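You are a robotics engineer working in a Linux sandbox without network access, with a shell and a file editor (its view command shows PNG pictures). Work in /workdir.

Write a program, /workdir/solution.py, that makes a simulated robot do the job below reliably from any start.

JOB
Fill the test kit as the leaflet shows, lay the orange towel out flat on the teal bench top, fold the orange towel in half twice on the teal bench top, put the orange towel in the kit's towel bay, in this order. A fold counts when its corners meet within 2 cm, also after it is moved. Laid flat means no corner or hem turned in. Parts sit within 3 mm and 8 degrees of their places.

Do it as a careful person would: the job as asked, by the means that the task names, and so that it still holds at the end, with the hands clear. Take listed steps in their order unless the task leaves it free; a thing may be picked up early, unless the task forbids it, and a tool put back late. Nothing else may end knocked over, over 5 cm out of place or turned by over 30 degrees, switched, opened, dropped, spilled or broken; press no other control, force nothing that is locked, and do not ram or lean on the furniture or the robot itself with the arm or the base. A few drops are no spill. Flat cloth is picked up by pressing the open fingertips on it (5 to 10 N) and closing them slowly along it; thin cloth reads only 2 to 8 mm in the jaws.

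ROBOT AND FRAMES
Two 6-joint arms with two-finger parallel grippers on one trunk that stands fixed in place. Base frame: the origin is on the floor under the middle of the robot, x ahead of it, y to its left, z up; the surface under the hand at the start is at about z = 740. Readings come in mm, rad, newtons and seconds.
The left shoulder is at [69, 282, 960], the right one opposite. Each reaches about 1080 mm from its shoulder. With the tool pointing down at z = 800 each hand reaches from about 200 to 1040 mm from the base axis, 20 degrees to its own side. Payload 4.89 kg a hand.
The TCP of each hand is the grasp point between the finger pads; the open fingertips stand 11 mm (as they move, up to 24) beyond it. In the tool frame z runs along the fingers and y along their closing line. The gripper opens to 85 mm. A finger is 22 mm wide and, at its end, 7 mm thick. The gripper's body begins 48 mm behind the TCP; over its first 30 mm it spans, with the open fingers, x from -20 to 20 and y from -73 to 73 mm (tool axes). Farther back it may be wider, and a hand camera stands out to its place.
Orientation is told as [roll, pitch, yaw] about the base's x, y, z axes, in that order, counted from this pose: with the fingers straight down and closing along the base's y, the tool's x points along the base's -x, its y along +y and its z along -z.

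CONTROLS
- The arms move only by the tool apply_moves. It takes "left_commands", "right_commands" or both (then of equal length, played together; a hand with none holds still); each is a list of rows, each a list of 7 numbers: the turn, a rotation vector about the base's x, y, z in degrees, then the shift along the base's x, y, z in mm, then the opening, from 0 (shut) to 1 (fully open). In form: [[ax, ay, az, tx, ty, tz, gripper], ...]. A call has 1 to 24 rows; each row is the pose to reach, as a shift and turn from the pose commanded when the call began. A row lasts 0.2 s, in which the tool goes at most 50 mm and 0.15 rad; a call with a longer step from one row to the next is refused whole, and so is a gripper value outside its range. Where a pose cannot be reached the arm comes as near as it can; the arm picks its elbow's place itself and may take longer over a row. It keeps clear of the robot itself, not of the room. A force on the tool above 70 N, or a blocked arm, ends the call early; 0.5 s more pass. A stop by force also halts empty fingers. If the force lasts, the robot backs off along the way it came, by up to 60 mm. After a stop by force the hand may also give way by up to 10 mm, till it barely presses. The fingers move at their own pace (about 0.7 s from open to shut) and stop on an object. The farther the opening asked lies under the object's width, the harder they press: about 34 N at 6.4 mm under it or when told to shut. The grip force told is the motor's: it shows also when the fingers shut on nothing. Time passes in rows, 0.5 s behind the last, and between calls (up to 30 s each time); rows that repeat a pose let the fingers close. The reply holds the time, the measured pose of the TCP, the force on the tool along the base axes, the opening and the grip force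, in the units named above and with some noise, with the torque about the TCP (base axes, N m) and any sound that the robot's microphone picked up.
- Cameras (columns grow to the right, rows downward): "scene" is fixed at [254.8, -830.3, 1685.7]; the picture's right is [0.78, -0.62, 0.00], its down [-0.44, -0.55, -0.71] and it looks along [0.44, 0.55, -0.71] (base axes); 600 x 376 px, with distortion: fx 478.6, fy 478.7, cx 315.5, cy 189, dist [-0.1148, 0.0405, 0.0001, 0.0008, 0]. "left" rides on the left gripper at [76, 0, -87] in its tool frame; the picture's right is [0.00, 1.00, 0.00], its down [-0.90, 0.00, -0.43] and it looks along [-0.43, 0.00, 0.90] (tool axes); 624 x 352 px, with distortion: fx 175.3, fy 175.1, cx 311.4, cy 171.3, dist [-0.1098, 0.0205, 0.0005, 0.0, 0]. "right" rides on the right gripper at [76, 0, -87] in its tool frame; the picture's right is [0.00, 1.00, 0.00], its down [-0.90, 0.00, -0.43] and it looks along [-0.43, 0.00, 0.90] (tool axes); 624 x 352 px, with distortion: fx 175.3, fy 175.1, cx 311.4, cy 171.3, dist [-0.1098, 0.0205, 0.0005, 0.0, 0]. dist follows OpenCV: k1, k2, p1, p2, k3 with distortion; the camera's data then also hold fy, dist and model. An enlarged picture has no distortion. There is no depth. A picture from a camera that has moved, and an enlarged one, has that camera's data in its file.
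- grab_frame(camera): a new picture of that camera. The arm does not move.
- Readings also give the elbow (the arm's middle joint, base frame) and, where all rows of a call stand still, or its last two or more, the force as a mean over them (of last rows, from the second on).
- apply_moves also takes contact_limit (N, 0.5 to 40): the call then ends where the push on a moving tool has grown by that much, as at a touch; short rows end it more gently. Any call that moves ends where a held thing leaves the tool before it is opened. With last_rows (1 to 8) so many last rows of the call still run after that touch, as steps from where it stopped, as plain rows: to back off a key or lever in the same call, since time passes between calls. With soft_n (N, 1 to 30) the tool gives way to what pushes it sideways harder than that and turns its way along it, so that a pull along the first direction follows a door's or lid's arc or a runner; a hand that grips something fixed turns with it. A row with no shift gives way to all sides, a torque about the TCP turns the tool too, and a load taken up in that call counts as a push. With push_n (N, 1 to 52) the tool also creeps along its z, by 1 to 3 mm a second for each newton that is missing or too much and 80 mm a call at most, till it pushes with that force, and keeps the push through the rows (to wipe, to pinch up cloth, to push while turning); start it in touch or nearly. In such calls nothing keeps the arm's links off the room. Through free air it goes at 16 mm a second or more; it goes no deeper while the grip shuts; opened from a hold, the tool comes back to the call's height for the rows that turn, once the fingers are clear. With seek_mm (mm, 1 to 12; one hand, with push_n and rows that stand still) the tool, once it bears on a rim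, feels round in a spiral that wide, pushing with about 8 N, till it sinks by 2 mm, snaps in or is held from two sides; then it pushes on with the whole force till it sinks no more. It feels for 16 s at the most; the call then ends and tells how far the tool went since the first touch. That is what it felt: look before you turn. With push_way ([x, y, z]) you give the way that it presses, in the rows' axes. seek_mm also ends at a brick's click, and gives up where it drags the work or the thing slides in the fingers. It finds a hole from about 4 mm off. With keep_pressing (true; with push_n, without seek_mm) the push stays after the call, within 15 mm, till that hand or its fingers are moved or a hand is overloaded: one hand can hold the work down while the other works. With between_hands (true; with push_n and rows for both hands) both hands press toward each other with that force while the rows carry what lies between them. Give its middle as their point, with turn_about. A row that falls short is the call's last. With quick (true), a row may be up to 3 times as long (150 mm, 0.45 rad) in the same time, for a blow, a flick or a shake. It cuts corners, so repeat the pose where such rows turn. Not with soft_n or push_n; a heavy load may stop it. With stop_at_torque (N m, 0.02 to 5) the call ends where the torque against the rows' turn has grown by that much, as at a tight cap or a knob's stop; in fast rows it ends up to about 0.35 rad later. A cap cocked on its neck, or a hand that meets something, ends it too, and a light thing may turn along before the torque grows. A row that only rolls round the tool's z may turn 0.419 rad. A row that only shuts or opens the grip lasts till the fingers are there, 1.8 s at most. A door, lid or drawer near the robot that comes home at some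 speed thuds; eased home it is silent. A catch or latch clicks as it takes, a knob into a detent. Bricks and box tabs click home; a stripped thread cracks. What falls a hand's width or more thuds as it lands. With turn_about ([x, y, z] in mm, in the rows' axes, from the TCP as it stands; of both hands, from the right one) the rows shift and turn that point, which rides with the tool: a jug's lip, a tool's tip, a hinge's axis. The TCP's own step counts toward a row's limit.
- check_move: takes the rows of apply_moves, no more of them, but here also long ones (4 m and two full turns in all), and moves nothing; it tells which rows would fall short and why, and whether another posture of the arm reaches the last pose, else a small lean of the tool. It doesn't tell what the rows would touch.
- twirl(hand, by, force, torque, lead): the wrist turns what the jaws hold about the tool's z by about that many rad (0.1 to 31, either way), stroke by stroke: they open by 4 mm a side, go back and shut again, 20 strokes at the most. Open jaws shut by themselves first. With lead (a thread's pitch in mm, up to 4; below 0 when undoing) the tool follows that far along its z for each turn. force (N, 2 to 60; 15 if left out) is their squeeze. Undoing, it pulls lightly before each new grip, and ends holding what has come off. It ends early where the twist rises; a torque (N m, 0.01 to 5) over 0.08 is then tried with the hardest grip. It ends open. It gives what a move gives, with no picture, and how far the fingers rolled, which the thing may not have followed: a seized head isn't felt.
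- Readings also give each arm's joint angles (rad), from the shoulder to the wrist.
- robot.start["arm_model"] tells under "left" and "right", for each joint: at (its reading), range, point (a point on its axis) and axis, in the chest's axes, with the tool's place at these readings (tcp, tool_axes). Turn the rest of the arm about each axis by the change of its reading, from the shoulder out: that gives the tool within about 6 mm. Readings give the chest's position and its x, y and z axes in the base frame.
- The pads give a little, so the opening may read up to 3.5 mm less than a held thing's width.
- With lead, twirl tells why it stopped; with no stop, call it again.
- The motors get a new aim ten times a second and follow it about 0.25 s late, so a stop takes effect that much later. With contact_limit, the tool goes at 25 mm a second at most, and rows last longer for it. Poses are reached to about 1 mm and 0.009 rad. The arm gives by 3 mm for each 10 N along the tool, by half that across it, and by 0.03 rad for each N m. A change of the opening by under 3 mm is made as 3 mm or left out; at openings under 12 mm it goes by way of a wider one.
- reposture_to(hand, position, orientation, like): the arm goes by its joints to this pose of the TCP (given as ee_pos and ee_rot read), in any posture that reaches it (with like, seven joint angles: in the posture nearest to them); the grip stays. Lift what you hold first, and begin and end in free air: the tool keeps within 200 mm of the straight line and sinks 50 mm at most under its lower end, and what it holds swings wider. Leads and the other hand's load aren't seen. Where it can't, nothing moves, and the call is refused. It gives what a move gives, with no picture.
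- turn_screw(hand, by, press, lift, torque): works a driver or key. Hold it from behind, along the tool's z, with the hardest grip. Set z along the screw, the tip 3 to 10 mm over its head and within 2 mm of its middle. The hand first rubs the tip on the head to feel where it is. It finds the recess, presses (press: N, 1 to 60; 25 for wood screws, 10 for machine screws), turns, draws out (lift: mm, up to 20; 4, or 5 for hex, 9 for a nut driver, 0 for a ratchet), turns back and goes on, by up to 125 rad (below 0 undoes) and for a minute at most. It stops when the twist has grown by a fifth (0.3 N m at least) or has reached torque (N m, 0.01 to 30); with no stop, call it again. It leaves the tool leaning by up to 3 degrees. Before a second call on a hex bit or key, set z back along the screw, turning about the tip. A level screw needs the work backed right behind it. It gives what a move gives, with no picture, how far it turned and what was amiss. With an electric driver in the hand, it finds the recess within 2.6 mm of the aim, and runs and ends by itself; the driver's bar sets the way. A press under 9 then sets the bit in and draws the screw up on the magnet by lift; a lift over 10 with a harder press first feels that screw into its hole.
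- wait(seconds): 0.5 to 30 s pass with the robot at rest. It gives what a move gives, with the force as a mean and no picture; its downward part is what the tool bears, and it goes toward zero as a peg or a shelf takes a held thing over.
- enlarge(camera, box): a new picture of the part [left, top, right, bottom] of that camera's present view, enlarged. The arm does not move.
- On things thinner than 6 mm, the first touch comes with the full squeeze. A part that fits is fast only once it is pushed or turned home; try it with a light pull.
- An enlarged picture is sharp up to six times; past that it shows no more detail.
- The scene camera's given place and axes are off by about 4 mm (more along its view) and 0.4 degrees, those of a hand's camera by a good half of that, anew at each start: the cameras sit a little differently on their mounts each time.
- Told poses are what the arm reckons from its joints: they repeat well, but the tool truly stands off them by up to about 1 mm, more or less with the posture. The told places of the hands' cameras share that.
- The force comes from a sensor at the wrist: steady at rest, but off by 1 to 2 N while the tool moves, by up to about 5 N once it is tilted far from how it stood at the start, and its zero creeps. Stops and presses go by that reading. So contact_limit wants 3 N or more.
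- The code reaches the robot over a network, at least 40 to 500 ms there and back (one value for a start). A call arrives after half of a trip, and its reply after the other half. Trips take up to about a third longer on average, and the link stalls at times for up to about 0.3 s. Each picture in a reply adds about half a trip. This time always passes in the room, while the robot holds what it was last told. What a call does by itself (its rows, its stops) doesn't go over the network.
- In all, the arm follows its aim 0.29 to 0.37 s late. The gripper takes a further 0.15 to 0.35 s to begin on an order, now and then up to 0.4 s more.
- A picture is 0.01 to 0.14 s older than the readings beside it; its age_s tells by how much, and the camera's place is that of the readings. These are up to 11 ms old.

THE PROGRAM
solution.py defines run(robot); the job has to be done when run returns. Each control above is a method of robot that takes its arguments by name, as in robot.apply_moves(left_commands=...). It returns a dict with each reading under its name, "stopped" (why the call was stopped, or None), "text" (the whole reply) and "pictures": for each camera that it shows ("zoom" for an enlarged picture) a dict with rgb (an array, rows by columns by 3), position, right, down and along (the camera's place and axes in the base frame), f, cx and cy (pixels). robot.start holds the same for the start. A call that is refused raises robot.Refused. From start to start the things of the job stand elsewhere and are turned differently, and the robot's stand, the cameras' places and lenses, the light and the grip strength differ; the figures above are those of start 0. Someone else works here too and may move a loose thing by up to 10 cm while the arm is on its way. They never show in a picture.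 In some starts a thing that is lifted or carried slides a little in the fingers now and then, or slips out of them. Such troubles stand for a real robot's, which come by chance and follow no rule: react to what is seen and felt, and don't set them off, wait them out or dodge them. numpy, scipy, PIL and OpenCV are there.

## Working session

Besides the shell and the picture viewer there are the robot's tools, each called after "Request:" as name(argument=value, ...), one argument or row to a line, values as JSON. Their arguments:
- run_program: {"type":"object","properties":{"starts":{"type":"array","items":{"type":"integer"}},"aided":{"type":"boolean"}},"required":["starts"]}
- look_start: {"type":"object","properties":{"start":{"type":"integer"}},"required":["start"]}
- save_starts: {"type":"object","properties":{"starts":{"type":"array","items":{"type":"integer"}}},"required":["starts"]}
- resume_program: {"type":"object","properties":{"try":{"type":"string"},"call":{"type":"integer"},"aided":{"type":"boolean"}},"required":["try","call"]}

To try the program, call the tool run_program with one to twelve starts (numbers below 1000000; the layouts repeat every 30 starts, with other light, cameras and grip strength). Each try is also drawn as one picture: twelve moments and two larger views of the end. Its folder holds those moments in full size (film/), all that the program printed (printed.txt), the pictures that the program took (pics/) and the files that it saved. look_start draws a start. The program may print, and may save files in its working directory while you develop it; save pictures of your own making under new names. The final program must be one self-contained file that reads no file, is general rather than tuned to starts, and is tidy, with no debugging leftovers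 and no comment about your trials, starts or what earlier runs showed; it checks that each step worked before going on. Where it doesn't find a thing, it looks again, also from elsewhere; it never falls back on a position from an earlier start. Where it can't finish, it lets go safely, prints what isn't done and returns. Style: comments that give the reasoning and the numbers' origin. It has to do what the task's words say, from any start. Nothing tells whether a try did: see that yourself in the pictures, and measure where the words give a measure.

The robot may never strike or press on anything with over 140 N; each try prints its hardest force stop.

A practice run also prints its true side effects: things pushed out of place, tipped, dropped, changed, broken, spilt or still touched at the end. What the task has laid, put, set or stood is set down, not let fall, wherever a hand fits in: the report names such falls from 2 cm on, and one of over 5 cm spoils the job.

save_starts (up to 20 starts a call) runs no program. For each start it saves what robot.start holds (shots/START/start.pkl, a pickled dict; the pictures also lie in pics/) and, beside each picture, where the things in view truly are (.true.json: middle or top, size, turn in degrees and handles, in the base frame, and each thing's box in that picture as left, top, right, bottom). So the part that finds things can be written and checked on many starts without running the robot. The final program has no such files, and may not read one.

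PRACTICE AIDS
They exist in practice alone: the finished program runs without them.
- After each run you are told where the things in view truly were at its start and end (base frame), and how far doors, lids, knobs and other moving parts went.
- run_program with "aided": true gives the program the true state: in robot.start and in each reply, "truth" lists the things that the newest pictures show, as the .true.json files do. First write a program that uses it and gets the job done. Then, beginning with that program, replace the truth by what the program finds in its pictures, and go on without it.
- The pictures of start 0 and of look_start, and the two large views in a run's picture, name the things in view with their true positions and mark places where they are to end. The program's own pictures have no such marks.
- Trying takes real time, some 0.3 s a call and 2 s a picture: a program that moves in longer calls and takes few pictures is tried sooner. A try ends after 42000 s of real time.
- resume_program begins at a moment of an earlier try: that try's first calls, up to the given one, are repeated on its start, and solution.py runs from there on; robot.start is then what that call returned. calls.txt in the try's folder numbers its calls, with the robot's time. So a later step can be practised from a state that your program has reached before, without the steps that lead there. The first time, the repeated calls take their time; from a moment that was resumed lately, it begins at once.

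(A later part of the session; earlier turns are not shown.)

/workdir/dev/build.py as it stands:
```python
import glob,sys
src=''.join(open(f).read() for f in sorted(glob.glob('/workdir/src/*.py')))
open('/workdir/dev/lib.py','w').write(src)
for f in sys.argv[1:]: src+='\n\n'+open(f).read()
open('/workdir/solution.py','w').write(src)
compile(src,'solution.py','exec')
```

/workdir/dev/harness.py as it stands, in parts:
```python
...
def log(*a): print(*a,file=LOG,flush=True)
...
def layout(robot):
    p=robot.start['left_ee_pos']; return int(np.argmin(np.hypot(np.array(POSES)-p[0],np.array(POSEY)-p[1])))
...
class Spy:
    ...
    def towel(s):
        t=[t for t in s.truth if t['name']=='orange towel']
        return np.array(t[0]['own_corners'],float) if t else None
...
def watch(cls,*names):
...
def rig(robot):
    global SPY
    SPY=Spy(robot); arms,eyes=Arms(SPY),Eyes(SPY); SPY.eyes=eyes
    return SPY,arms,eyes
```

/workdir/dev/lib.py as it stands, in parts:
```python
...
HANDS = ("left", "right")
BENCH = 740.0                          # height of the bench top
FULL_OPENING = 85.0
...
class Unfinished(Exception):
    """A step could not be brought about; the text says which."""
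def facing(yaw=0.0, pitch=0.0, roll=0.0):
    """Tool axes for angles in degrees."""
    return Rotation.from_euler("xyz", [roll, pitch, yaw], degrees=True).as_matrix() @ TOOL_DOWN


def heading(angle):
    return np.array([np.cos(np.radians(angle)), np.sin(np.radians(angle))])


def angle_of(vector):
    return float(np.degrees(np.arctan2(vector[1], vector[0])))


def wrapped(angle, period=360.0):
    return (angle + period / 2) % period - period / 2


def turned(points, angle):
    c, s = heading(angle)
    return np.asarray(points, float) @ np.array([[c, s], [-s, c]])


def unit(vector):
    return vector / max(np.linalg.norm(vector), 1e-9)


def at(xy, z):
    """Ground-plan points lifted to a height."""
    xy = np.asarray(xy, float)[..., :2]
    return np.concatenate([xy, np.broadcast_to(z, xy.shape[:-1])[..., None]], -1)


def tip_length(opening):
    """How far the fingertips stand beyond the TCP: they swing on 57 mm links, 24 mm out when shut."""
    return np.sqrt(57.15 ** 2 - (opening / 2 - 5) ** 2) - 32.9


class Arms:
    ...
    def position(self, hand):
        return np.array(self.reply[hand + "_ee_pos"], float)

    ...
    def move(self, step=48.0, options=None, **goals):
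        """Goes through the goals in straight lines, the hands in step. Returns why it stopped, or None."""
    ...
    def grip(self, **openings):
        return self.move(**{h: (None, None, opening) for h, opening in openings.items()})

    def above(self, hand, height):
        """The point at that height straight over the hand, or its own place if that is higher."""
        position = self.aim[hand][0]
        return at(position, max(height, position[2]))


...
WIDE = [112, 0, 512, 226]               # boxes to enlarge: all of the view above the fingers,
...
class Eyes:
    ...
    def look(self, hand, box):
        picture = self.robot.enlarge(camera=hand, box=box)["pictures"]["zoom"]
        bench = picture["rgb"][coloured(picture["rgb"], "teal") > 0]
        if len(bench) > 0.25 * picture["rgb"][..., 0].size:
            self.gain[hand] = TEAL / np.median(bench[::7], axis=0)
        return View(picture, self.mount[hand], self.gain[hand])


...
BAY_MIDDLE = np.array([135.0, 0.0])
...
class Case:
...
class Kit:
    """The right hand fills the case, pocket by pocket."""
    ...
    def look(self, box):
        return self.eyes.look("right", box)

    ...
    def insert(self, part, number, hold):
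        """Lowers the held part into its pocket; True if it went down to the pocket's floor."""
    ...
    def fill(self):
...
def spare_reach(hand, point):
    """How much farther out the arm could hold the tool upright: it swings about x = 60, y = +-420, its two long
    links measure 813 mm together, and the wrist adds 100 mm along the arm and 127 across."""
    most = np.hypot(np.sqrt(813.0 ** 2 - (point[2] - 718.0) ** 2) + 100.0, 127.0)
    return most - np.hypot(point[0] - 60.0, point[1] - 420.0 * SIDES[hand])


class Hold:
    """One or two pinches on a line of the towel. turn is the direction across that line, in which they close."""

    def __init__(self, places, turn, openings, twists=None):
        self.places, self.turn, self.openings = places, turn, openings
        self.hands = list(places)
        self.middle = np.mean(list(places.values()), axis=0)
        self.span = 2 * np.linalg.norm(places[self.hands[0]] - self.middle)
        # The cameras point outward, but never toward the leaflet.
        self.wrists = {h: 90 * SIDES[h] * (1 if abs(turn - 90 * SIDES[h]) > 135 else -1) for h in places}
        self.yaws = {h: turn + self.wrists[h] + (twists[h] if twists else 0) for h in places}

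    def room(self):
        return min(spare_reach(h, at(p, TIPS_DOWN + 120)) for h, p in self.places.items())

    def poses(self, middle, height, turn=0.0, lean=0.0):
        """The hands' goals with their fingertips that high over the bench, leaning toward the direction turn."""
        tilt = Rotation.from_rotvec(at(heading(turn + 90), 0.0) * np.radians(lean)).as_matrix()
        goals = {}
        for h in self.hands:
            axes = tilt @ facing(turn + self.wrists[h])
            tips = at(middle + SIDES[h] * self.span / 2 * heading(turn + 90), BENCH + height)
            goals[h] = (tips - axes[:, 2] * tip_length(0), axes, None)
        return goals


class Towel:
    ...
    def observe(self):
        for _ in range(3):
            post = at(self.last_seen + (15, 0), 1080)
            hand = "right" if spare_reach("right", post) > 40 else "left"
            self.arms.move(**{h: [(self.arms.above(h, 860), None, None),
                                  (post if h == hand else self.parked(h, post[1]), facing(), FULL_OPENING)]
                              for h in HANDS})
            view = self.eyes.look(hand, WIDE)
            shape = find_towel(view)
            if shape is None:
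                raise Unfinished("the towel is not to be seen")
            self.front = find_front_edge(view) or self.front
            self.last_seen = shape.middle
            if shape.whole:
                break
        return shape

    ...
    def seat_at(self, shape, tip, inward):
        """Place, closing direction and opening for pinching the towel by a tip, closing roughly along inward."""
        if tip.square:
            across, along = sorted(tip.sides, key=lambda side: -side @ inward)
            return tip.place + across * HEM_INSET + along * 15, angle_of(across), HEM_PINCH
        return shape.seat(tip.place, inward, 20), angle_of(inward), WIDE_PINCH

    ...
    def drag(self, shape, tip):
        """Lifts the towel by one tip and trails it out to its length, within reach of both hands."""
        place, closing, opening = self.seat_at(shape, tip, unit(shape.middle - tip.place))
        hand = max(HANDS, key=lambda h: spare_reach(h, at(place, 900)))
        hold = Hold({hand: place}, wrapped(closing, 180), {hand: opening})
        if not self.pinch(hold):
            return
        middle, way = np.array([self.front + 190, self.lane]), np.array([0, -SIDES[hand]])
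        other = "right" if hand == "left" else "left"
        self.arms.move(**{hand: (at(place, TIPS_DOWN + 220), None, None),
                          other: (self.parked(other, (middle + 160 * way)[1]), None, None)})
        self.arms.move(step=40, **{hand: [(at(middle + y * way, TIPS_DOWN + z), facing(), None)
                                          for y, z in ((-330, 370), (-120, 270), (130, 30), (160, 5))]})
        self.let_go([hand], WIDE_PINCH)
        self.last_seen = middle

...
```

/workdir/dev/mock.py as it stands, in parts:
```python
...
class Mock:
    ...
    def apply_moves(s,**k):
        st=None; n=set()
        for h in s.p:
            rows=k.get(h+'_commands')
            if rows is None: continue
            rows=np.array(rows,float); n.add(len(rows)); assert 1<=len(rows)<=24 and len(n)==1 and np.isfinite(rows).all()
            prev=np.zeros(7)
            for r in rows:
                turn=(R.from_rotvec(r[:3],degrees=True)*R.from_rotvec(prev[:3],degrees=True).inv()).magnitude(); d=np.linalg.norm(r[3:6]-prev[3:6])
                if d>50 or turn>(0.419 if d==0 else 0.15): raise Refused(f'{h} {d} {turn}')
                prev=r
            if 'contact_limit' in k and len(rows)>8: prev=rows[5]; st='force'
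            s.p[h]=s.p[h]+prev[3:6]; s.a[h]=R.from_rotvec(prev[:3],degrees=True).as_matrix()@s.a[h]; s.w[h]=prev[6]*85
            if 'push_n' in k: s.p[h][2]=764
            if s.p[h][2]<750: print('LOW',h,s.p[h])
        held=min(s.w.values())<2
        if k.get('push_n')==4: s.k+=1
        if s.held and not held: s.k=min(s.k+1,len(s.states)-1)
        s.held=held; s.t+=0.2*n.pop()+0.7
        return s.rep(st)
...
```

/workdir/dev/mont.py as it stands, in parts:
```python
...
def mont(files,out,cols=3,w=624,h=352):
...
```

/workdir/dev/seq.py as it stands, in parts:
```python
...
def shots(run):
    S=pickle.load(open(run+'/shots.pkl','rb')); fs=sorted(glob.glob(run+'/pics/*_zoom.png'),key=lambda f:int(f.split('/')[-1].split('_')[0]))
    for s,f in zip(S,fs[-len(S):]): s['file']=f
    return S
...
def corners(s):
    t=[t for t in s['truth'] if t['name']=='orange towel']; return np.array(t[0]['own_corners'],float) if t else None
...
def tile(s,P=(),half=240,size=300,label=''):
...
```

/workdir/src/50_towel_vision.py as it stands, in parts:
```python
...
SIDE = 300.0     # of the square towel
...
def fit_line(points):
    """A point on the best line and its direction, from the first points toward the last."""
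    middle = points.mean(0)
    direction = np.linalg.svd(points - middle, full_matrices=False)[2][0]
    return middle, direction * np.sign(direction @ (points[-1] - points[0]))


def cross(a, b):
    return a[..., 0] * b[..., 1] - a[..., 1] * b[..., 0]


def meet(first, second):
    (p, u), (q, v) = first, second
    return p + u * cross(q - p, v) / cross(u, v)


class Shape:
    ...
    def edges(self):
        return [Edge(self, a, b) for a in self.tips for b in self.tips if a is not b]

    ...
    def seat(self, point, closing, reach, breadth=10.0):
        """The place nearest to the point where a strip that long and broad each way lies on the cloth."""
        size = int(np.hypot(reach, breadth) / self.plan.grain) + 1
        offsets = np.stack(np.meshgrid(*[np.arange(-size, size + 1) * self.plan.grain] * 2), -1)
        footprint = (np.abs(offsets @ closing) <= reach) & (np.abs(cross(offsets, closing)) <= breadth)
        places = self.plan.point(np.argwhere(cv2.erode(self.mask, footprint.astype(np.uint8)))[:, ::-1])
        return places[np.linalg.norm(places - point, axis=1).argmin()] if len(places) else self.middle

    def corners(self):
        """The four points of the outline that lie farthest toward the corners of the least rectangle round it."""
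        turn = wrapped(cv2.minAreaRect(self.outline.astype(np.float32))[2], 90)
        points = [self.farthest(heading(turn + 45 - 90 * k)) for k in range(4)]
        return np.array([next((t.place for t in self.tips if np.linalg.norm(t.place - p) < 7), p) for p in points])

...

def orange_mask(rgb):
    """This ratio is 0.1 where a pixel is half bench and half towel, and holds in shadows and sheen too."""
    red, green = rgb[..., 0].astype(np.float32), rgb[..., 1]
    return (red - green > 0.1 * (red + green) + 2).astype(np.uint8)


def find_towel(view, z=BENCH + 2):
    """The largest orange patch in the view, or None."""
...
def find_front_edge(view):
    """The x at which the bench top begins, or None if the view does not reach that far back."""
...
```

```bash
cd /workdir && cp src/60_towel.py dev/old_60_towel_013.txt
python3 - <<'EOF'
p='src/50_towel_vision.py'; s=open(p).read()
a=s.index('    def corners(self):'); b=s.index('def orange_mask')
s=s[:a].rstrip()+'''


class Quad:
    """The four straight sides that fit a shape best. Side k runs clockwise from corner k to corner k + 1."""

    def __init__(self, shape):
        turn = cv2.minAreaRect(shape.outline.astype(np.float32))[2]
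        ends = [(shape.outline @ heading(turn + 45 - 90 * k)).argmax() for k in range(5)]
        paths = [shape.along(a, np.arange(max((b - a) % len(shape.outline), 20))) for a, b in zip(ends, ends[1:])]
        lines = [fit_line(path[len(path) // 7:-(len(path) // 7)]) for path in paths]
        self.corners = np.array([meet(lines[k - 1], lines[k]) for k in range(4)])
        self.middles = (self.corners + np.roll(self.corners, -1, 0)) / 2
        self.lengths = np.linalg.norm(self.corners - np.roll(self.corners, -1, 0), axis=1)
        self.outward = np.array([turned(direction, 90) for _, direction in lines])
        # How far the cloth stays short of each corner, and how far any side leaves its line.
        self.blunt = np.array([np.linalg.norm(shape.outline - corner, axis=1).min() for corner in self.corners])
        self.ragged = max(np.abs(cross(path[12:-12] - point, direction)).max(initial=0)
                          for path, (point, direction) in zip(paths, lines))


'''+s[b:]
s=s.replace("    return p + u * cross(q - p, v) / cross(u, v)","    return p + u * cross(q - p, v) / (cross(u, v) or 1e-9)")
open(p,'w').write(s)
EOF
cat > src/60_towel.py <<'EOF'


# ---------------------------------------------------------------- spreading and folding the towel

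TIPS_DOWN = BENCH + tip_length(0)   # the TCP's height when the shut fingertips touch the bench
SIDES = {"left": 1.0, "right": -1.0}
HEM_INSET, HEM_PINCH, WIDE_PINCH = 37.5, 50.0, 64.0
LENGTHWISE = -90.0


def spare_reach(hand, point):
    """How much farther out the arm could hold the tool upright: it swings about x = 60, y = +-420, its two long
    links measure 813 mm together, and the wrist adds 100 mm along the arm and 127 across."""
    most = np.hypot(np.sqrt(813.0 ** 2 - (point[2] - 718.0) ** 2) + 100.0, 127.0)
    return most - np.hypot(point[0] - 60.0, point[1] - 420.0 * SIDES[hand])


def tilted(direction, angle):
    """The turn that leans an upright tool's body toward a direction."""
    return Rotation.from_rotvec(at(heading(direction + 90), 0.0) * np.radians(angle)).as_matrix()


class Hold:
    """One or two pinches on a line of the towel. turn is the direction across that line, in which they close."""

    def __init__(self, places, turn, openings, twists=None):
        self.places, self.turn, self.openings = places, turn, openings
        self.twists = twists or {h: 0.0 for h in places}
        self.hands = list(places)
        self.middle = np.mean(list(places.values()), axis=0)
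        self.span = 2 * np.linalg.norm(places[self.hands[0]] - self.middle)
        # The cameras point along the line toward the right hand's end, which is away from the leaflet. Between
        # close hands there is no room for the left one.
        self.wrists = {h: -90 if h == "left" and 0 < self.span < 150 else 90 for h in places}

    def room(self):
        return min(spare_reach(h, at(p, TIPS_DOWN + 120)) for h, p in self.places.items())

    def pose(self, hand, point, height, turn, twist=0.0, lean=0.0):
        """A hand's goal with its fingertips that high over a point, leaning toward the direction turn."""
        # check_move gave these least spans for upright hands; each degree of outward lean wins 10 mm.
        least = np.interp(turn, [-115, -90, -60, -20, 40, 90], [245, 230, 170, 105, 105, 180])
        splay = max(least - self.span, 0) / 10 if len(self.hands) == 2 else 0.0
        axes = (tilted(turn, lean) @ tilted(turn + 90 * SIDES[hand], splay)
                @ facing(min(turn + self.wrists[hand] + twist, 162)))
        return at(point, BENCH + height) - axes[:, 2] * tip_length(0), axes

    def poses(self, middle, height, turn, lean=0.0, opening=None):
        return {h: (*self.pose(h, middle + SIDES[h] * self.span / 2 * heading(turn + 90), height, turn, lean=lean),
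                    opening) for h in self.hands}


class Towel:
    def __init__(self, arms, eyes, kit):
        self.arms, self.eyes, self.kit = arms, eyes, kit
        self.front = kit.case.origin[0] - 130
        self.last_seen = kit.case.origin + (50, 565)

    def lane(self):
        """The two ends of the stretch along which the towel is trailed: beside the case, before the leaflet."""
        x, y = self.front + 182, max(self.kit.case.origin[1] + 186, -130)
        while spare_reach("left", (x + 135, y, TIPS_DOWN + 290)) < 12 and y < 0:
            y += 5
        return np.array([x, y]), np.array([x, y + 370])

    def parked(self, hand, beside):
        side = SIDES[hand]
        return np.array([450, side * max(side * beside + 330, 330), 1050])

    def observe(self):
        for _ in range(3):
            post = at(self.last_seen + (15, 0), 1080)
            hand = "right" if spare_reach("right", post) > 20 else "left"
            self.arms.move(**{h: [(self.arms.above(h, 860), None, None),
                                  (post if h == hand else self.parked(h, post[1]), facing(), FULL_OPENING)]
                              for h in HANDS})
            view = self.eyes.look(hand, WIDE)
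            shape = find_towel(view)
            if shape is None:
                raise Unfinished("the towel is not to be seen")
            self.front = find_front_edge(view) or self.front
            self.last_seen = shape.middle
            if shape.whole:
                break
        return shape

    def follow(self, stations, **settings):
        return self.arms.move(**{h: [station[h] for station in stations] for h in stations[0]}, **settings)

    def hover(self, hold):
        goals = {h: (*hold.pose(h, p, 90, hold.turn, hold.twists[h]), hold.openings[h]) for h, p in hold.places.items()}
        for h in set(HANDS) - set(goals):
            goals[h] = (self.parked(h, hold.middle[1] + 120 * SIDES[h]), facing(), None)
        return not self.arms.move(**goals)

    def holding(self, hands):
        return all(self.arms.width(h) > 0.5 for h in hands)

    def pinch(self, hold, thickness=2.0):
        """Pinches up a ridge with each hand; a hand that comes up empty tries again, wider."""
        def goal(hand, height, opening):
            return (*hold.pose(hand, hold.places[hand], height, hold.turn, hold.twists[hand]), opening)

        if not self.hover(hold):
            return False
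        hands = hold.hands
        for wider in (0, 12, 22):
            openings = {h: min(hold.openings[h] + wider, FULL_OPENING - 1) for h in hands}
            heights = {h: thickness + 5 + tip_length(openings[h]) - tip_length(0) for h in hands}
            if wider:
                self.arms.grip(**openings)
            self.arms.move(**{h: goal(h, heights[h], openings[h]) for h in hands})
            parts = np.linspace(0, 1, int(max(openings.values()) / 7) + 2)
            self.arms.move(options={"push_n": 8},
                           **{h: [goal(h, heights[h], openings[h] * (1 - part)) for part in parts] for h in hands})
            self.arms.move(step=12, **{h: goal(h, thickness + 18, 0) for h in hands})
            hands = [h for h in hold.hands if not self.holding([h])]
            if not hands:
                return True
        self.let_go(hold.hands, WIDE_PINCH)
        return False

    def let_go(self, hands, opening):
        self.arms.grip(**{h: opening for h in hands})
        self.lift_off(hands)

    def lift_off(self, hands):
        self.arms.move(step=25, **{h: (self.arms.above(h, TIPS_DOWN + 75), None, None) for h in hands})

    def smooth_out(self, hold, place, turn, way, height, drag=0.0, opening=WIDE_PINCH):
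        """Opens the fingers while they press: the rear one stays and pins the cloth, the front one wipes it out."""
        ahead = way * heading(turn)
        self.follow([hold.poses(place + (drag * min(k, 1) + width / 2) * ahead, height, turn, opening=width)
                     for k, width in enumerate([0, *np.linspace(0, opening, 6)])], options={"push_n": PRESS})
        self.lift_off(hold.hands)

    def set_down(self, hold, end, turn, way, floor=0.0):
        """Lands the flap that hangs out of the fingers so that it points ahead, and wipes the ridge flat."""
        ahead = way * heading(turn)
        low = floor + 3 + max(self.arms.width(h) for h in hold.hands) / 2
        back, lean, drag = TOUCH
        path = [(0, low + 24, lean), (-back, low + lean / 8, lean)] + ([(-back, low, 0)] if lean else [])
        self.follow([hold.poses(end + x * ahead, z, turn, -way * a) for x, z, a in path], step=15)
        self.peek("down")
        self.smooth_out(hold, end - back * ahead, turn, way, low, drag)

    # ------------------------------------------------------------ laying it flat

    def seat_at(self, shape, tip, inward):
        """Place, closing direction and opening for pinching the towel by a tip, closing roughly along inward."""
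        if tip.square:
            across, along = sorted(tip.sides, key=lambda side: -side @ inward)
            return tip.place + across * HEM_INSET + along * 15, angle_of(across), HEM_PINCH
        return shape.seat(tip.place, inward, 20), angle_of(inward), WIDE_PINCH

    def hold_for(self, shape, edge):
        """The way for the two hands to take an edge by its ends, or None."""
        for tips in (edge.tips, edge.tips[::-1]):
            seats = {h: self.seat_at(shape, tip, -edge.outward) for h, tip in zip(HANDS, tips)}
            turn = wrapped(angle_of(seats["left"][0] - seats["right"][0]) - 90)
            hold = Hold({h: s[0] for h, s in seats.items()}, turn, {h: s[2] for h, s in seats.items()},
                        {h: wrapped(s[1] - turn, 180) for h, s in seats.items()})
            if -118 < turn <= 62 and hold.room() > 10 and hold.span > 150:
                return hold
        return None

    def spread(self, hold, outward):
        """Lifts an edge, draws it taut and trails the towel down behind it."""
        if not self.pinch(hold):
            return
        way = np.sign(outward @ heading(hold.turn))
        start, end = self.lane()[::-int(way)]
        middle = (start + end) / 2
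        hold.span = min(hold.span - 8, SIDE)
        stopped = self.follow([hold.poses(hold.middle + (middle - hold.middle) * (0.2 + 0.8 * part),
                                          130 + 170 * min(1.5 * part, 1), hold.turn + (LENGTHWISE - hold.turn) * part)
                               for part in (0, 0.33, 0.67, 1)], step=40)
        if not stopped and hold.span < SIDE - 10:
            stations = []
            for hold.span in np.arange(hold.span + 8, SIDE + 1, 8):
                stations.append(hold.poses(middle, 300, LENGTHWISE))
            self.follow(stations, options={"contact_limit": 3})
            left, right = (self.arms.position(h) + self.arms.axes(h)[:, 2] * tip_length(0) for h in HANDS)
            hold.span = np.linalg.norm(left - right) - 5
        self.peek("hanging")
        self.follow([hold.poses(start, 285, LENGTHWISE), hold.poses(end - 0.04 * (end - start), 38, LENGTHWISE)], step=35)
        self.set_down(hold, end, LENGTHWISE, way)
        self.last_seen = end - 0.2 * (end - start)

    def drag(self, shape, tip):
        """Lifts the towel by one tip and trails it out to its length, within reach of both hands."""
        place, closing, opening = self.seat_at(shape, tip, unit(shape.middle - tip.place))
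        hand = max(HANDS, key=lambda h: spare_reach(h, at(place, 900)))
        hold = Hold({hand: place}, wrapped(closing + 90, 180) - 90, {hand: opening})
        if not self.pinch(hold):
            return
        way = SIDES[hand]
        start, end = self.lane()[::-int(way)]
        other = "right" if hand == "left" else "left"
        self.arms.move(**{hand: (at(place, TIPS_DOWN + 220), None, None),
                          other: (self.parked(other, end[1]), None, None)})
        self.follow([hold.poses(start + part * (end - start), z, LENGTHWISE)
                     for part, z in ((-0.1 if hand == "left" else 0, 340), (0.96, 38))], step=40)
        self.set_down(hold, end, LENGTHWISE, way)
        self.last_seen = end - 0.35 * (end - start)

    def wipe_corner(self, quad, k):
        outward = unit(quad.outward[k - 1] + quad.outward[k])
        place = quad.corners[k] - 36 * outward
        hand = max(HANDS, key=lambda h: spare_reach(h, at(place, 900)))
        hold = Hold({hand: place}, wrapped(angle_of(outward) + 90, 180) - 90, {hand: 0.0})
        if self.hover(hold):
            self.follow([hold.poses(place, 5, hold.turn)])
            self.smooth_out(hold, place, hold.turn, np.sign(outward @ heading(hold.turn)), 5, opening=50)

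    def is_open(self, shape, quad):
        return shape.share > 0.95 and quad.lengths.min() > 0.96 * SIDE and quad.ragged < 7

    def improve(self, shape, stuck):
        def cost(edge):
            return (0.8 * max(290 - edge.length, 0) + 4 * max(edge.length - 305, 0) + 1.5 * edge.bulge + 0.3 * edge.dent
                    + sum(0 if tip.square else 35 for tip in edge.tips))

        for edge in sorted((edge for edge in shape.edges() if edge.length > 170), key=cost)[:0 if stuck else 4]:
            hold = self.hold_for(shape, edge)
            if hold is not None:
                return self.spread(hold, edge.outward)
        self.drag(shape, max(shape.tips, key=lambda tip: 60 * tip.square + np.linalg.norm(tip.place - shape.middle)))

    # ------------------------------------------------------------ folding

    def double(self, ends, opening, thickness, start, turn, way):
        """Lifts the towel by the line between two ends, so that it hangs doubled, and trails it down from the start
        toward turn (way = 1) or the opposite direction (way = -1)."""
        left, right = ends if abs(wrapped(angle_of(ends[0] - ends[1]) - 90 - turn)) < 90 else ends[::-1]
        along = unit(left - right)
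        hold = Hold({"left": left - 16 * along, "right": right + 16 * along}, wrapped(angle_of(along) - 90),
                    {h: opening for h in HANDS})
        if not self.pinch(hold, thickness):
            return False
        depth = SIDE / 2 - opening / 2
        self.follow([hold.poses(hold.middle, depth + 35, hold.turn), hold.poses(start, depth + 35, turn)], step=25)
        self.peek("hanging")
        ahead = way * heading(turn)
        low = thickness * 2 + 4 + LEAN / 8
        path = [(0, depth + 18, 0), (125, depth - 20, 0), (225, 25, LEAN), (260, low, LEAN)]
        self.follow([hold.poses(start + x * ahead, z, turn, way * lean) for x, z, lean in path], step=30)
        self.peek("down")
        self.arms.grip(**{h: 20 + 3 * thickness for h in HANDS})
        self.follow([hold.poses(start + x * ahead, low + rise, turn, way * LEAN)
                     for x, rise in ((260 + WIPE, 2), (280 + WIPE, 70))], step=20)
        self.last_seen, self.crease = start + 200 * ahead, ahead
        return True

    def first_fold(self, quad):
        k = np.abs(quad.outward[:2] @ heading(20)).argmax()
        return self.double(quad.middles[[k, k + 2]], FOLD_PINCH, 2.0, self.lane()[1], LENGTHWISE, 1)

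    def second_fold(self, quad):
        k = quad.lengths[:2].argmax()
        start = np.array([self.front + 325, quad.middles[:, 1].mean()])
        return self.double(quad.middles[[k, k + 2]], FOLD2_PINCH, 4.0, start, 0.0, -1)

    def stow(self, quad):
        k = (quad.outward @ self.crease).argmax()
        inset, opening = STOW
        hold = Hold({"right": quad.middles[k] - inset * quad.outward[k]},
                    wrapped(angle_of(quad.outward[k]) + 90) - 90, {"right": opening})
        if not self.pinch(hold, 8.0):
            return False
        case = self.kit.case
        depth = SIDE / 2 - inset - opening / 2
        end = SIDE / 4 - depth - TOUCH[0] + TOUCH[2]
        self.follow([hold.poses(hold.middle + 40 * quad.outward[k], depth + 60, hold.turn)], step=25)
        self.peek("hanging")
        turn = case.yaw + LENGTHWISE
        path = [(150, depth + 60), (120, depth + 42), (75, depth + 10), (end + 15, 42)]
        self.follow([hold.poses(case.point(BAY_MIDDLE + (0, y)), z, turn) for y, z in path], step=25)
        self.set_down(hold, case.point(BAY_MIDDLE + (0, end)), turn, 1, floor=6.0)
        self.last_seen = case.point(BAY_MIDDLE)
        return True
EOF
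cat > dev/x6.py <<'EOF'
def run(robot):
    global TOUCH,PRESS,LEAN,WIPE,FOLD_PINCH,FOLD2_PINCH,STOW
    spy,arms,eyes=rig(robot); L=layout(robot); v=L%12
    watch(Towel,'observe','spread','drag','pinch','set_down','wipe_corner','first_fold','second_fold','stow')
    watch(Kit,'calibrate','survey','approach','take','aim_at_pocket','insert','is_seated')
    def peek(self,tag):
        old=spy.tag; spy.tag='peek '+tag; eyes.look('right',[62,0,562,352]); spy.tag=old
    Towel.peek=peek
    TOUCH=[(18,0,22),(0,30,6),(10,18,14)][v%3]; PRESS=[4,7][v//6]
    LEAN,WIPE=[(0,40),(25,10)][v%2]; FOLD_PINCH=50.; FOLD2_PINCH=[54.,70.][v//2%2]
    STOW=[(37.5,54.),(45,70.)][v//3%2]
    log('variant',v,TOUCH,PRESS,'lean',LEAN,'wipe',WIPE,'fold',FOLD_PINCH,FOLD2_PINCH,'stow',STOW)
    def show(sh):
        q=Quad(sh)
        log('share',round(sh.share,3),'sides',q.lengths.round(),'blunt',q.blunt.round(1),'ragged',round(float(q.ragged),1),'front',round(T.front),[(t.place.round().tolist(),round(t.angle),round(float(t.blunt),1)) for t in sh.tips])
        return q
    try:
        arms.move(left=(np.array([480,470,1080.]),facing(),None))
        kit=Kit(arms,eyes)
        try: kit.fill()
        except Unfinished as e: print('KIT',e)
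        T=Towel(arms,eyes,kit); log('lane',T.lane())
        best=0; idle=0; n=0; hist=[]; wiped=False
        while True:
            sh=T.observe(); q=show(sh); hist.append(round(sh.share,2))
            if T.is_open(sh,q) or (n>=4 and sh.share>0.9):
                if q.blunt.max()>4.5 and not wiped:
                    wiped=True
                    for k in np.flatnonzero(q.blunt>4.5)[:2]: T.wipe_corner(q,k)
                    continue
                log('FLAT',n); break
            if n==5: print('not flat',hist); return
            idle=0 if sh.share>best+0.05 or sh.share>0.75 else idle+1
            best=max(best,sh.share)
            T.improve(sh,idle>=2); n+=1
            if idle>=2: best=0
        print('flat',hist)
        for step in (T.first_fold,T.second_fold,T.stow):
            ok=step(q)
            if not ok:
                q=show(T.observe()); ok=step(q)
            if not ok: print('failed',step.__name__); return
            sh=T.observe(); q=show(sh); spy.tag='close'; eyes.look('right',[237,40,387,150])
            print(step.__name__,q.lengths.round().astype(int).tolist())
    except Exception: log(traceback.format_exc()); print('ERR')
EOF
python3 dev/build.py dev/harness.py dev/x6.py && python3 dev/mock.py 3 9 && grep -vE "^  #" /tmp/mock/log.txt | cut -c1-200 | head -50
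cat > dev/t9.py <<'EOF'
import sys; sys.path.insert(0,'/workdir/dev')
from seq import *
ims=[]
class K: case=Case((0,0),0)
for run in sorted(glob.glob('runs/012_*'))+sorted(glob.glob('runs/013_*')):
    S=shots(run)
    idx=[i for i,s in enumerate(S) if s['tag']=='observe']
    if not idx: continue
    s=S[idx[0]]; sh=find_towel(view(s)); T=Towel(None,None,K); got=[]
    T.spread=lambda hold,o: got.append((hold.places,f'{hold.turn:.0f} {hold.span:.0f} {hold.room():.0f}')); T.drag=lambda sh,t: got.append(({'left':t.place},'drag'))
    T.improve(sh,False)
    ims.append(tile(s,[got[0][0]],half=150,size=260,label=run.split('start')[-1]+' '+got[0][1]))
mont(ims,'/workdir/out/a.png',6,260,260)
EOF
python3 dev/t9.py
```

```text
Traceback (most recent call last):
  File "/workdir/solution.py", line 1224, in run
    T.improve(sh,idle>=2); n+=1
    ~~~~~~~~~^^^^^^^^^^^^
  File "/workdir/solution.py", line 1073, in improve
    return self.spread(hold, edge.outward)
           ~~~~~~~~~~~^^^^^^^^^^^^^^^^^^^^
  File "/workdir/solution.py", line 1178, in g
    log(n,*[brief(x) for x in a],brief(k) or ''); old=SPY.tag; SPY.tag=n
            ~~~~~^^^
  File "/workdir/solution.py", line 1144, in brief
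    if type(x).__name__=='Hold': return brief(x.places),brief(x.yaws),x.openings
                                                              ^^^^^^
AttributeError: 'Hold' object has no attribute 'yaws'

Traceback (most recent call last):
  File "/workdir/solution.py", line 1224, in run
    T.improve(sh,idle>=2); n+=1
    ~~~~~~~~~^^^^^^^^^^^^
  File "/workdir/solution.py", line 1073, in improve
    return self.spread(hold, edge.outward)
           ~~~~~~~~~~~^^^^^^^^^^^^^^^^^^^^
  File "/workdir/solution.py", line 1178, in g
    log(n,*[brief(x) for x in a],brief(k) or ''); old=SPY.tag; SPY.tag=n
            ~~~~~^^^
  File "/workdir/solution.py", line 1144, in brief
    if type(x).__name__=='Hold': return brief(x.places),brief(x.yaws),x.openings
                                                              ^^^^^^
AttributeError: 'Hold' object has no attribute 'yaws'

ERR
mock time 6 state 0
ERR
mock time 6 state 0
variant 9 (18, 0, 22) 7 lean 25 wipe 10 fold 50.0 54.0 stow (45, 70.0)
lane (array([588.5, -90. ]), array([588.5, 280. ]))
observe 
observe -> Shape
share 0.318 sides [250. 122. 220. 120.] blunt [0.9 0.7 1.4 0.6] ragged 1.0 front 410 [([479.0, 80.0], 99, 0.7), ([470.0, 201.0], 81, 1.5), ([720.0, 190.0], 85, 0.5), ([700.0, 70.0], 96, 1.5)]
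Traceback (most recent call last):
  File "/workdir/solution.py", line 1224, in run
    T.improve(sh,idle>=2); n+=1
    ~~~~~~~~~^^^^^^^^^^^^
  File "/workdir/solution.py", line 1073, in improve
    return self.spread(hold, edge.outward)
           ~~~~~~~~~~~^^^^^^^^^^^^^^^^^^^^
  File "/workdir/solution.py", line 1178, in g
    log(n,*[brief(x) for x in a],brief(k) or ''); old=SPY.tag; SPY.tag=n
            ~~~~~^^^
  File "/workdir/solution.py", line 1144, in brief
    if type(x).__name__=='Hold': return brief(x.places),brief(x.yaws),x.openings
                                                              ^^^^^^
AttributeError: 'Hold' object has no attribute 'yaws'
```

View /workdir/out/a.png

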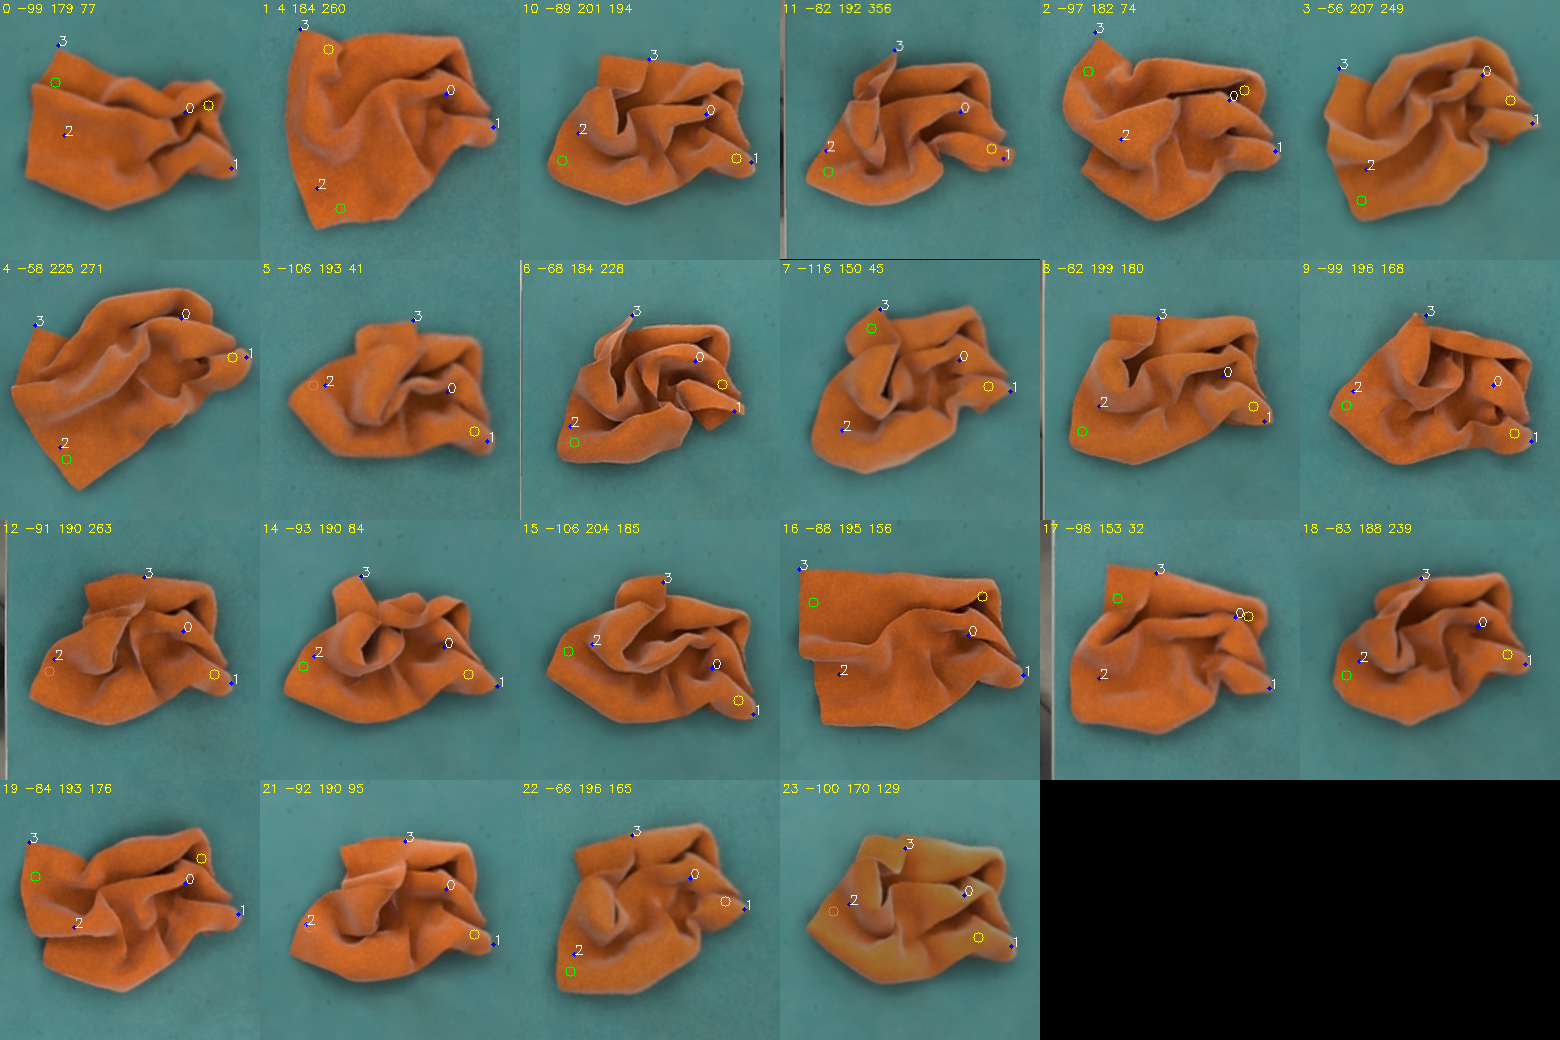

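```bash
cd /workdir && sed -i 's/return brief(x.places),brief(x.yaws),x.openings/return brief(x.places),round(x.turn),brief(x.twists),x.openings/' dev/harness.py && python3 dev/build.py dev/harness.py dev/x6.py && python3 dev/mock.py 3 9 && grep -vE "^  #|^observe" /tmp/mock/log.txt | cut -c1-180 | head -40
cat > dev/x7.py <<'EOF'
def run(robot):
    global TOUCH,PRESS,LEAN,WIPE,FOLD_PINCH,FOLD2_PINCH,STOW
    TOUCH=(0,30,6); PRESS=4; LEAN,WIPE=25,10; FOLD_PINCH=50; FOLD2_PINCH=54; STOW=(37.5,54)
    spy,real,eyes=rig(robot)
    real.move(left=(np.array([450,330,1050.]),facing(),None),right=(np.array([570,0,1080.]),facing(),None))
    class Fake(Arms):
        def __init__(s): s.aim=dict(real.aim); s.opening=dict(real.opening); s.rows=[]; s.limit=999
        def position(s,h): return s.aim[h][0]
        def axes(s,h): return s.aim[h][1]
        def width(s,h): return 2.3
        def move(s,step=0,options=None,**goals):
            goals={h:g if isinstance(g,list) else [g] for h,g in goals.items()}
            for leg in zip(*goals.values()):
                old=dict(s.aim)
                for h,g in zip(goals,leg): s.aim[h]=tuple(o if n is None else n for o,n in zip(s.aim[h],g))
                if options and 'contact_limit' in options:
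                    if np.linalg.norm(s.aim['left'][0]-s.aim['right'][0])>s.limit: break
                    continue
                if not s.rows or max(np.linalg.norm(s.aim[h][0]-s.rows[-1][h][0]) for h in HANDS)>19: s.rows.append(dict(s.aim))
    def check(name,T):
        rows=T.arms.rows[:24]
        cmd={h+'_commands':[[*Rotation.from_matrix(r[h][1]@real.aim[h][1].T).as_rotvec(degrees=True).tolist(),*(r[h][0]-real.aim[h][0]).tolist(),0.3] for r in rows] for h in HANDS}
        try: t=robot.check_move(**cmd)['text']
        except robot.Refused as e: t='REF '+str(e)
        if 'every row' not in t:
            print(name,t[:150]); log(name,t); log([(i+1,[r[h][0].round().tolist() for h in HANDS]) for i,r in enumerate(rows)])
    Towel.peek=lambda s,t:None
    for bx,by in ((750,30),(600,30),(600,-120),(750,-120)):
        class K: case=Case((bx-213.5,by-325),0)
        def fresh(limit=999):
            T=Towel(Fake(),None,K); T.front=bx-345; T.arms.limit=limit; return T
        f=bx-345
        def hold(mid,turn,span): return Hold({h:np.array(mid)+SIDES[h]*span/2*heading(turn+90) for h in HANDS},turn,{h:60 for h in HANDS})
        for mid,turn,span,limit in (((f+180,by+250),-100,170,200),((f+180,by+250),-116,150,160),((f+180,by+320),-90,195,270),((f+180,280),-90,268,268),((f+180,-100),-90,268,268),((f+90,100),0,268,268),((f+200,100),60,268,268),((f+200,200),45,160,268)):
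            for way in (1,-1):
                H=hold(mid,turn,span)
                if H.room()<10: log('no room',bx,by,mid,turn); continue
                T=fresh(limit); T.spread(H,way*heading(turn)); check(f'{bx,by} spread {mid} {turn} {span} {way}',T)
        class Q:
            def __init__(q,c,w,h,a=0):
                q.outward=np.array([heading(a-90*k) for k in range(4)]); q.middles=np.array(c)+q.outward*np.array([w,h,w,h])[:,None]/2; q.lengths=np.array([h,w,h,w])
        for y in (-10,180):
            for a in (0,20,-20):
                T=fresh(); T.first_fold(Q((f+182,y),300,300,a)); check(f'{bx,by} fold1 {y} {a}',T)
        y=T.last_seen[1]
        T=fresh(); T.second_fold(Q((f+182,y),300,150)); check(f'{bx,by} fold2',T); c=T.last_seen
        T=fresh(); T.crease=np.array([-1.,0]); T.stow(Q(c,150,150)); check(f'{bx,by} stow',T)
    print('done')
EOF
python3 dev/build.py dev/harness.py dev/x7.py
```

```text
flat [np.float64(0.32), np.float64(1.01)]
g [300, 149, 300, 149]
g [150, 149, 150, 149]
g [140, 139, 140, 139]
mock time 98 state 5
flat [np.float64(0.32), np.float64(0.77), np.float64(1.0)]
g [300, 150, 300, 150]
g [150, 150, 150, 150]
g [140, 139, 140, 139]
mock time 124 state 5
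variant 9 (18, 0, 22) 7 lean 25 wipe 10 fold 50.0 54.0 stow (45, 70.0)
lane (array([588.5, -90. ]), array([588.5, 280. ]))
share 0.318 sides [250. 122. 220. 120.] blunt [0.9 0.7 1.4 0.6] ragged 1.0 front 410 [([479.0, 80.0], 99, 0.7), ([470.0, 201.0], 81, 1.5), ([720.0, 190.0], 85, 0.5), ([700.0, 70.0]
spread ({'left': [698.8, 153.7], 'right': [487.6, 162.1]}, -92, {'left': -6.82, 'right': 7.12}, {'left': 50.0, 'right': 50.0}) [0.0, 1.0] 
pinch ({'left': [698.8, 153.7], 'right': [487.6, 162.1]}, -92, {'left': -6.82, 'right': 7.12}, {'left': 50.0, 'right': 50.0}) 
pinch -> True
set_down ({'left': [698.8, 153.7], 'right': [487.6, 162.1]}, -92, {'left': -6.82, 'right': 7.12}, {'left': 50.0, 'right': 50.0}) [591.5, 285.0] -90.0 -1.0 
share 0.773 sides [300. 230. 300. 230.] blunt [1.1 1.1 1.  1.1] ragged 0.0 front 410 [([399.0, -121.0], 88, 1.3), ([399.0, 180.0], 90, 1.1), ([629.0, 180.0], 90, 1.1), ([629.0, -12
spread ({'left': [592.0, 165.0], 'right': [592.0, -105.0]}, 0, {'left': 0.0, 'right': 0.0}, {'left': 50.0, 'right': 50.0}) [1.0, -0.0] 
pinch ({'left': [592.0, 165.0], 'right': [592.0, -105.0]}, 0, {'left': 0.0, 'right': 0.0}, {'left': 50.0, 'right': 50.0}) 
pinch -> True
set_down ({'left': [592.0, 165.0], 'right': [592.0, -105.0]}, 0, {'left': 0.0, 'right': 0.0}, {'left': 50.0, 'right': 50.0}) [592.5, -85.0] -90.0 1.0 
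share 1.003 sides [300. 299. 300. 299.] blunt [1.1 1.1 1.1 1.1] ragged 0.0 front 409 [([440.0, -120.0], 90, 1.1), ([440.0, 180.0], 90, 1.1), ([739.0, 180.0], 90, 1.1), ([739.0, -12
FLAT 2
first_fold Quad 
pinch ({'left': [723.4, 30.0], 'right': [456.4, 30.0]}, -90, {'left': 0.0, 'right': 0.0}, {'left': 50.0, 'right': 50.0}) 2.0 
pinch -> True
first_fold -> True
share 0.505 sides [300. 150. 300. 150.] blunt [1.1 1.1 1.1 1.1] ragged 0.0 front 410 [([440.0, -120.0], 90, 1.1), ([440.0, 180.0], 90, 1.1), ([590.0, 180.0], 90, 1.1), ([590.0, -12
second_fold Quad 
pinch ({'left': [456.4, 30.0], 'right': [574.4, 30.0]}, 90, {'left': 0.0, 'right': 0.0}, {'left': 54.0, 'right': 54.0}) 4.0 
pinch -> True
second_fold -> True
share 0.253 sides [150. 150. 150. 150.] blunt [1.1 1.1 1.1 1.1] ragged 0.0 front 410 [([440.0, -120.0], 90, 1.1), ([440.0, 30.0], 90, 1.1), ([590.0, 30.0], 90, 1.1), ([590.0, -120.
stow Quad 
pinch ({'right': [485.5, -45.1]}, -180, {'right': 0.0}, {'right': 70.0}) 8.0 
pinch -> True
set_down ({'right': [485.5, -45.1]}, -180, {'right': 0.0}, {'right': 70.0}) [671.5, -436.0] -90.0 1 {'floor': 6.0}
stow -> True
share 0.219 sides [140. 139. 140. 139.] blunt [1.1 1.1 1.1 1.1] ragged 0.0 front 410 [([601.0, -515.0], 90, 1.1), ([601.0, -375.0], 90, 1.1), ([740.0, -375.0], 90, 1.1), ([740.0, -
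```

Request:
run_program(
  starts=[0],
  aided=true,
)

```text
start 0: the program ran to its end; ended at 34 s after 97 calls; force stops 0; side effects: none; picture: runs/015_start0/film.png
truly, at the start (base frame, mm): blue test gauge middle [508.0, 44.0, 755.0], turned -125.0 degrees; green test gauge middle [410.0, -153.0, 755.0], turned -144.0 degrees; red test gauge middle [662.0, -26.0, 755.0], turned -79.0 degrees; small test adapter middle [653.0, 70.0, 756.0], turned -102.0 degrees; test coupling middle [500.0, -47.0, 758.0], turned 111.0 degrees; medium test adapter middle [533.0, -139.0, 756.0], turned -115.0 degrees; test coupling middle [682.0, -179.0, 758.0], turned -141.0 degrees; large test adapter middle [685.0, -119.0, 756.0], turned 107.0 degrees; test coupling middle [589.0, -114.0, 758.0], turned 39.0 degrees; orange towel middle [544.0, 254.0, 754.0], its own corners [[600.0, 275.0, 741.0], [654.0, 211.0, 745.0], [461.0, 249.0, 741.0], [454.0, 353.0, 741.0]], 34% lying open; teal bench top top [700.0, -20.0, 740.0], turned -90.0 degrees; kit's towel bay top [622.0, -345.0, 744.0], turned -90.0 degrees; test kit leaflet middle [898.0, -186.0, 873.0], turned -90.0 degrees; test kit case middle [558.0, -345.0, 754.0], turned -90.0 degrees
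truly, at the end (base frame, mm): blue test gauge middle [508.0, 44.0, 755.0], turned -125.0 degrees; green test gauge middle [410.0, -153.0, 755.0], turned -144.0 degrees; red test gauge middle [662.0, -26.0, 755.0], turned -79.0 degrees; small test adapter middle [653.0, 70.0, 756.0], turned -102.0 degrees; test coupling middle [500.0, -47.0, 758.0], turned 111.0 degrees; medium test adapter middle [533.0, -139.0, 756.0], turned -115.0 degrees; test coupling middle [682.0, -179.0, 758.0], turned -141.0 degrees; large test adapter middle [685.0, -119.0, 756.0], turned 107.0 degrees; test coupling middle [589.0, -114.0, 758.0], turned 39.0 degrees; orange towel middle [544.0, 254.0, 754.0], its own corners [[600.0, 275.0, 741.0], [654.0, 211.0, 745.0], [461.0, 249.0, 741.0], [454.0, 353.0, 741.0]], 34% lying open; teal bench top top [700.0, -20.0, 740.0], turned -90.0 degrees; kit's towel bay top [622.0, -345.0, 744.0], turned -90.0 degrees
reaches the last pose from 
(600, 30) spread (435, 350) -90 195 -1 left hand would fall short: row 2 (row 2: the arm would meet the other arm; short by 76.0 mm and 0.0 rad; another posture of the arm reaches the last 
(600, -120) spread (435, 130) -100 170 1 left hand would fall short: row 1 (row 1: the arm would meet the other arm; short by 66.0 mm and 0.052 rad; no clear posture reaches the last pose fro
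(600, -120) spread (435, 130) -100 170 -1 left hand would fall short: row 1 (row 1: the arm would meet the other arm; short by 66.0 mm and 0.052 rad; another posture of the arm reaches the las
(600, -120) spread (435, 130) -116 150 1 left hand would fall short: row 1 (row 1: the arm would meet the other arm; short by 118.0 mm and 0.192 rad; no clear posture reaches the last pose fr
(600, -120) spread (435, 130) -116 150 -1 left hand would fall short: row 1 (row 1: the arm would meet the other arm; short by 118.0 mm and 0.192 rad; another posture of the arm reaches the la
(750, -120) spread (585, 130) -100 170 1 left hand would fall short: row 1 (row 1: the arm would meet the other arm; short by 81.0 mm and 0.035 rad; no clear posture reaches the last pose fro
(750, -120) spread (585, 130) -100 170 -1 left hand would fall short: row 1 (row 1: the arm would meet the other arm; short by 81.0 mm and 0.035 rad; another posture of the arm reaches the las
(750, -120) spread (585, 130) -116 150 1 left hand would fall short: row 1 (row 1: the arm would meet the other arm; short by 128.0 mm and 0.175 rad; no clear posture reaches the last pose fr
(750, -120) spread (585, 130) -116 150 -1 left hand would fall short: row 1 (row 1: the arm would meet the other arm; short by 128.0 mm and 0.175 rad; another posture of the arm reaches the la
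(750, -120) spread (585, 200) -90 195 1 right hand would fall short: row 1 (row 1: the arm would meet the other arm; short by 52.0 mm and 0.0 rad; another posture of the arm reaches the last
(750, -120) spread (585, 200) -90 195 -1 right hand would fall short: row 1 (row 1: the arm would meet the other arm; short by 52.0 mm and 0.0 rad; no clear posture reaches the last pose from
(750, -120) fold1 -10 -20 left hand would fall short: row 1 (row 1: the arm would meet the other arm; short by 145.0 mm and 0.087 rad; no clear posture reaches the last pose fr
(750, -120) fold1 180 -20 left hand would fall short: row 1 (row 1: the arm would meet the other arm; short by 133.0 mm and 0.122 rad; no clear posture reaches the last pose fr
done
```

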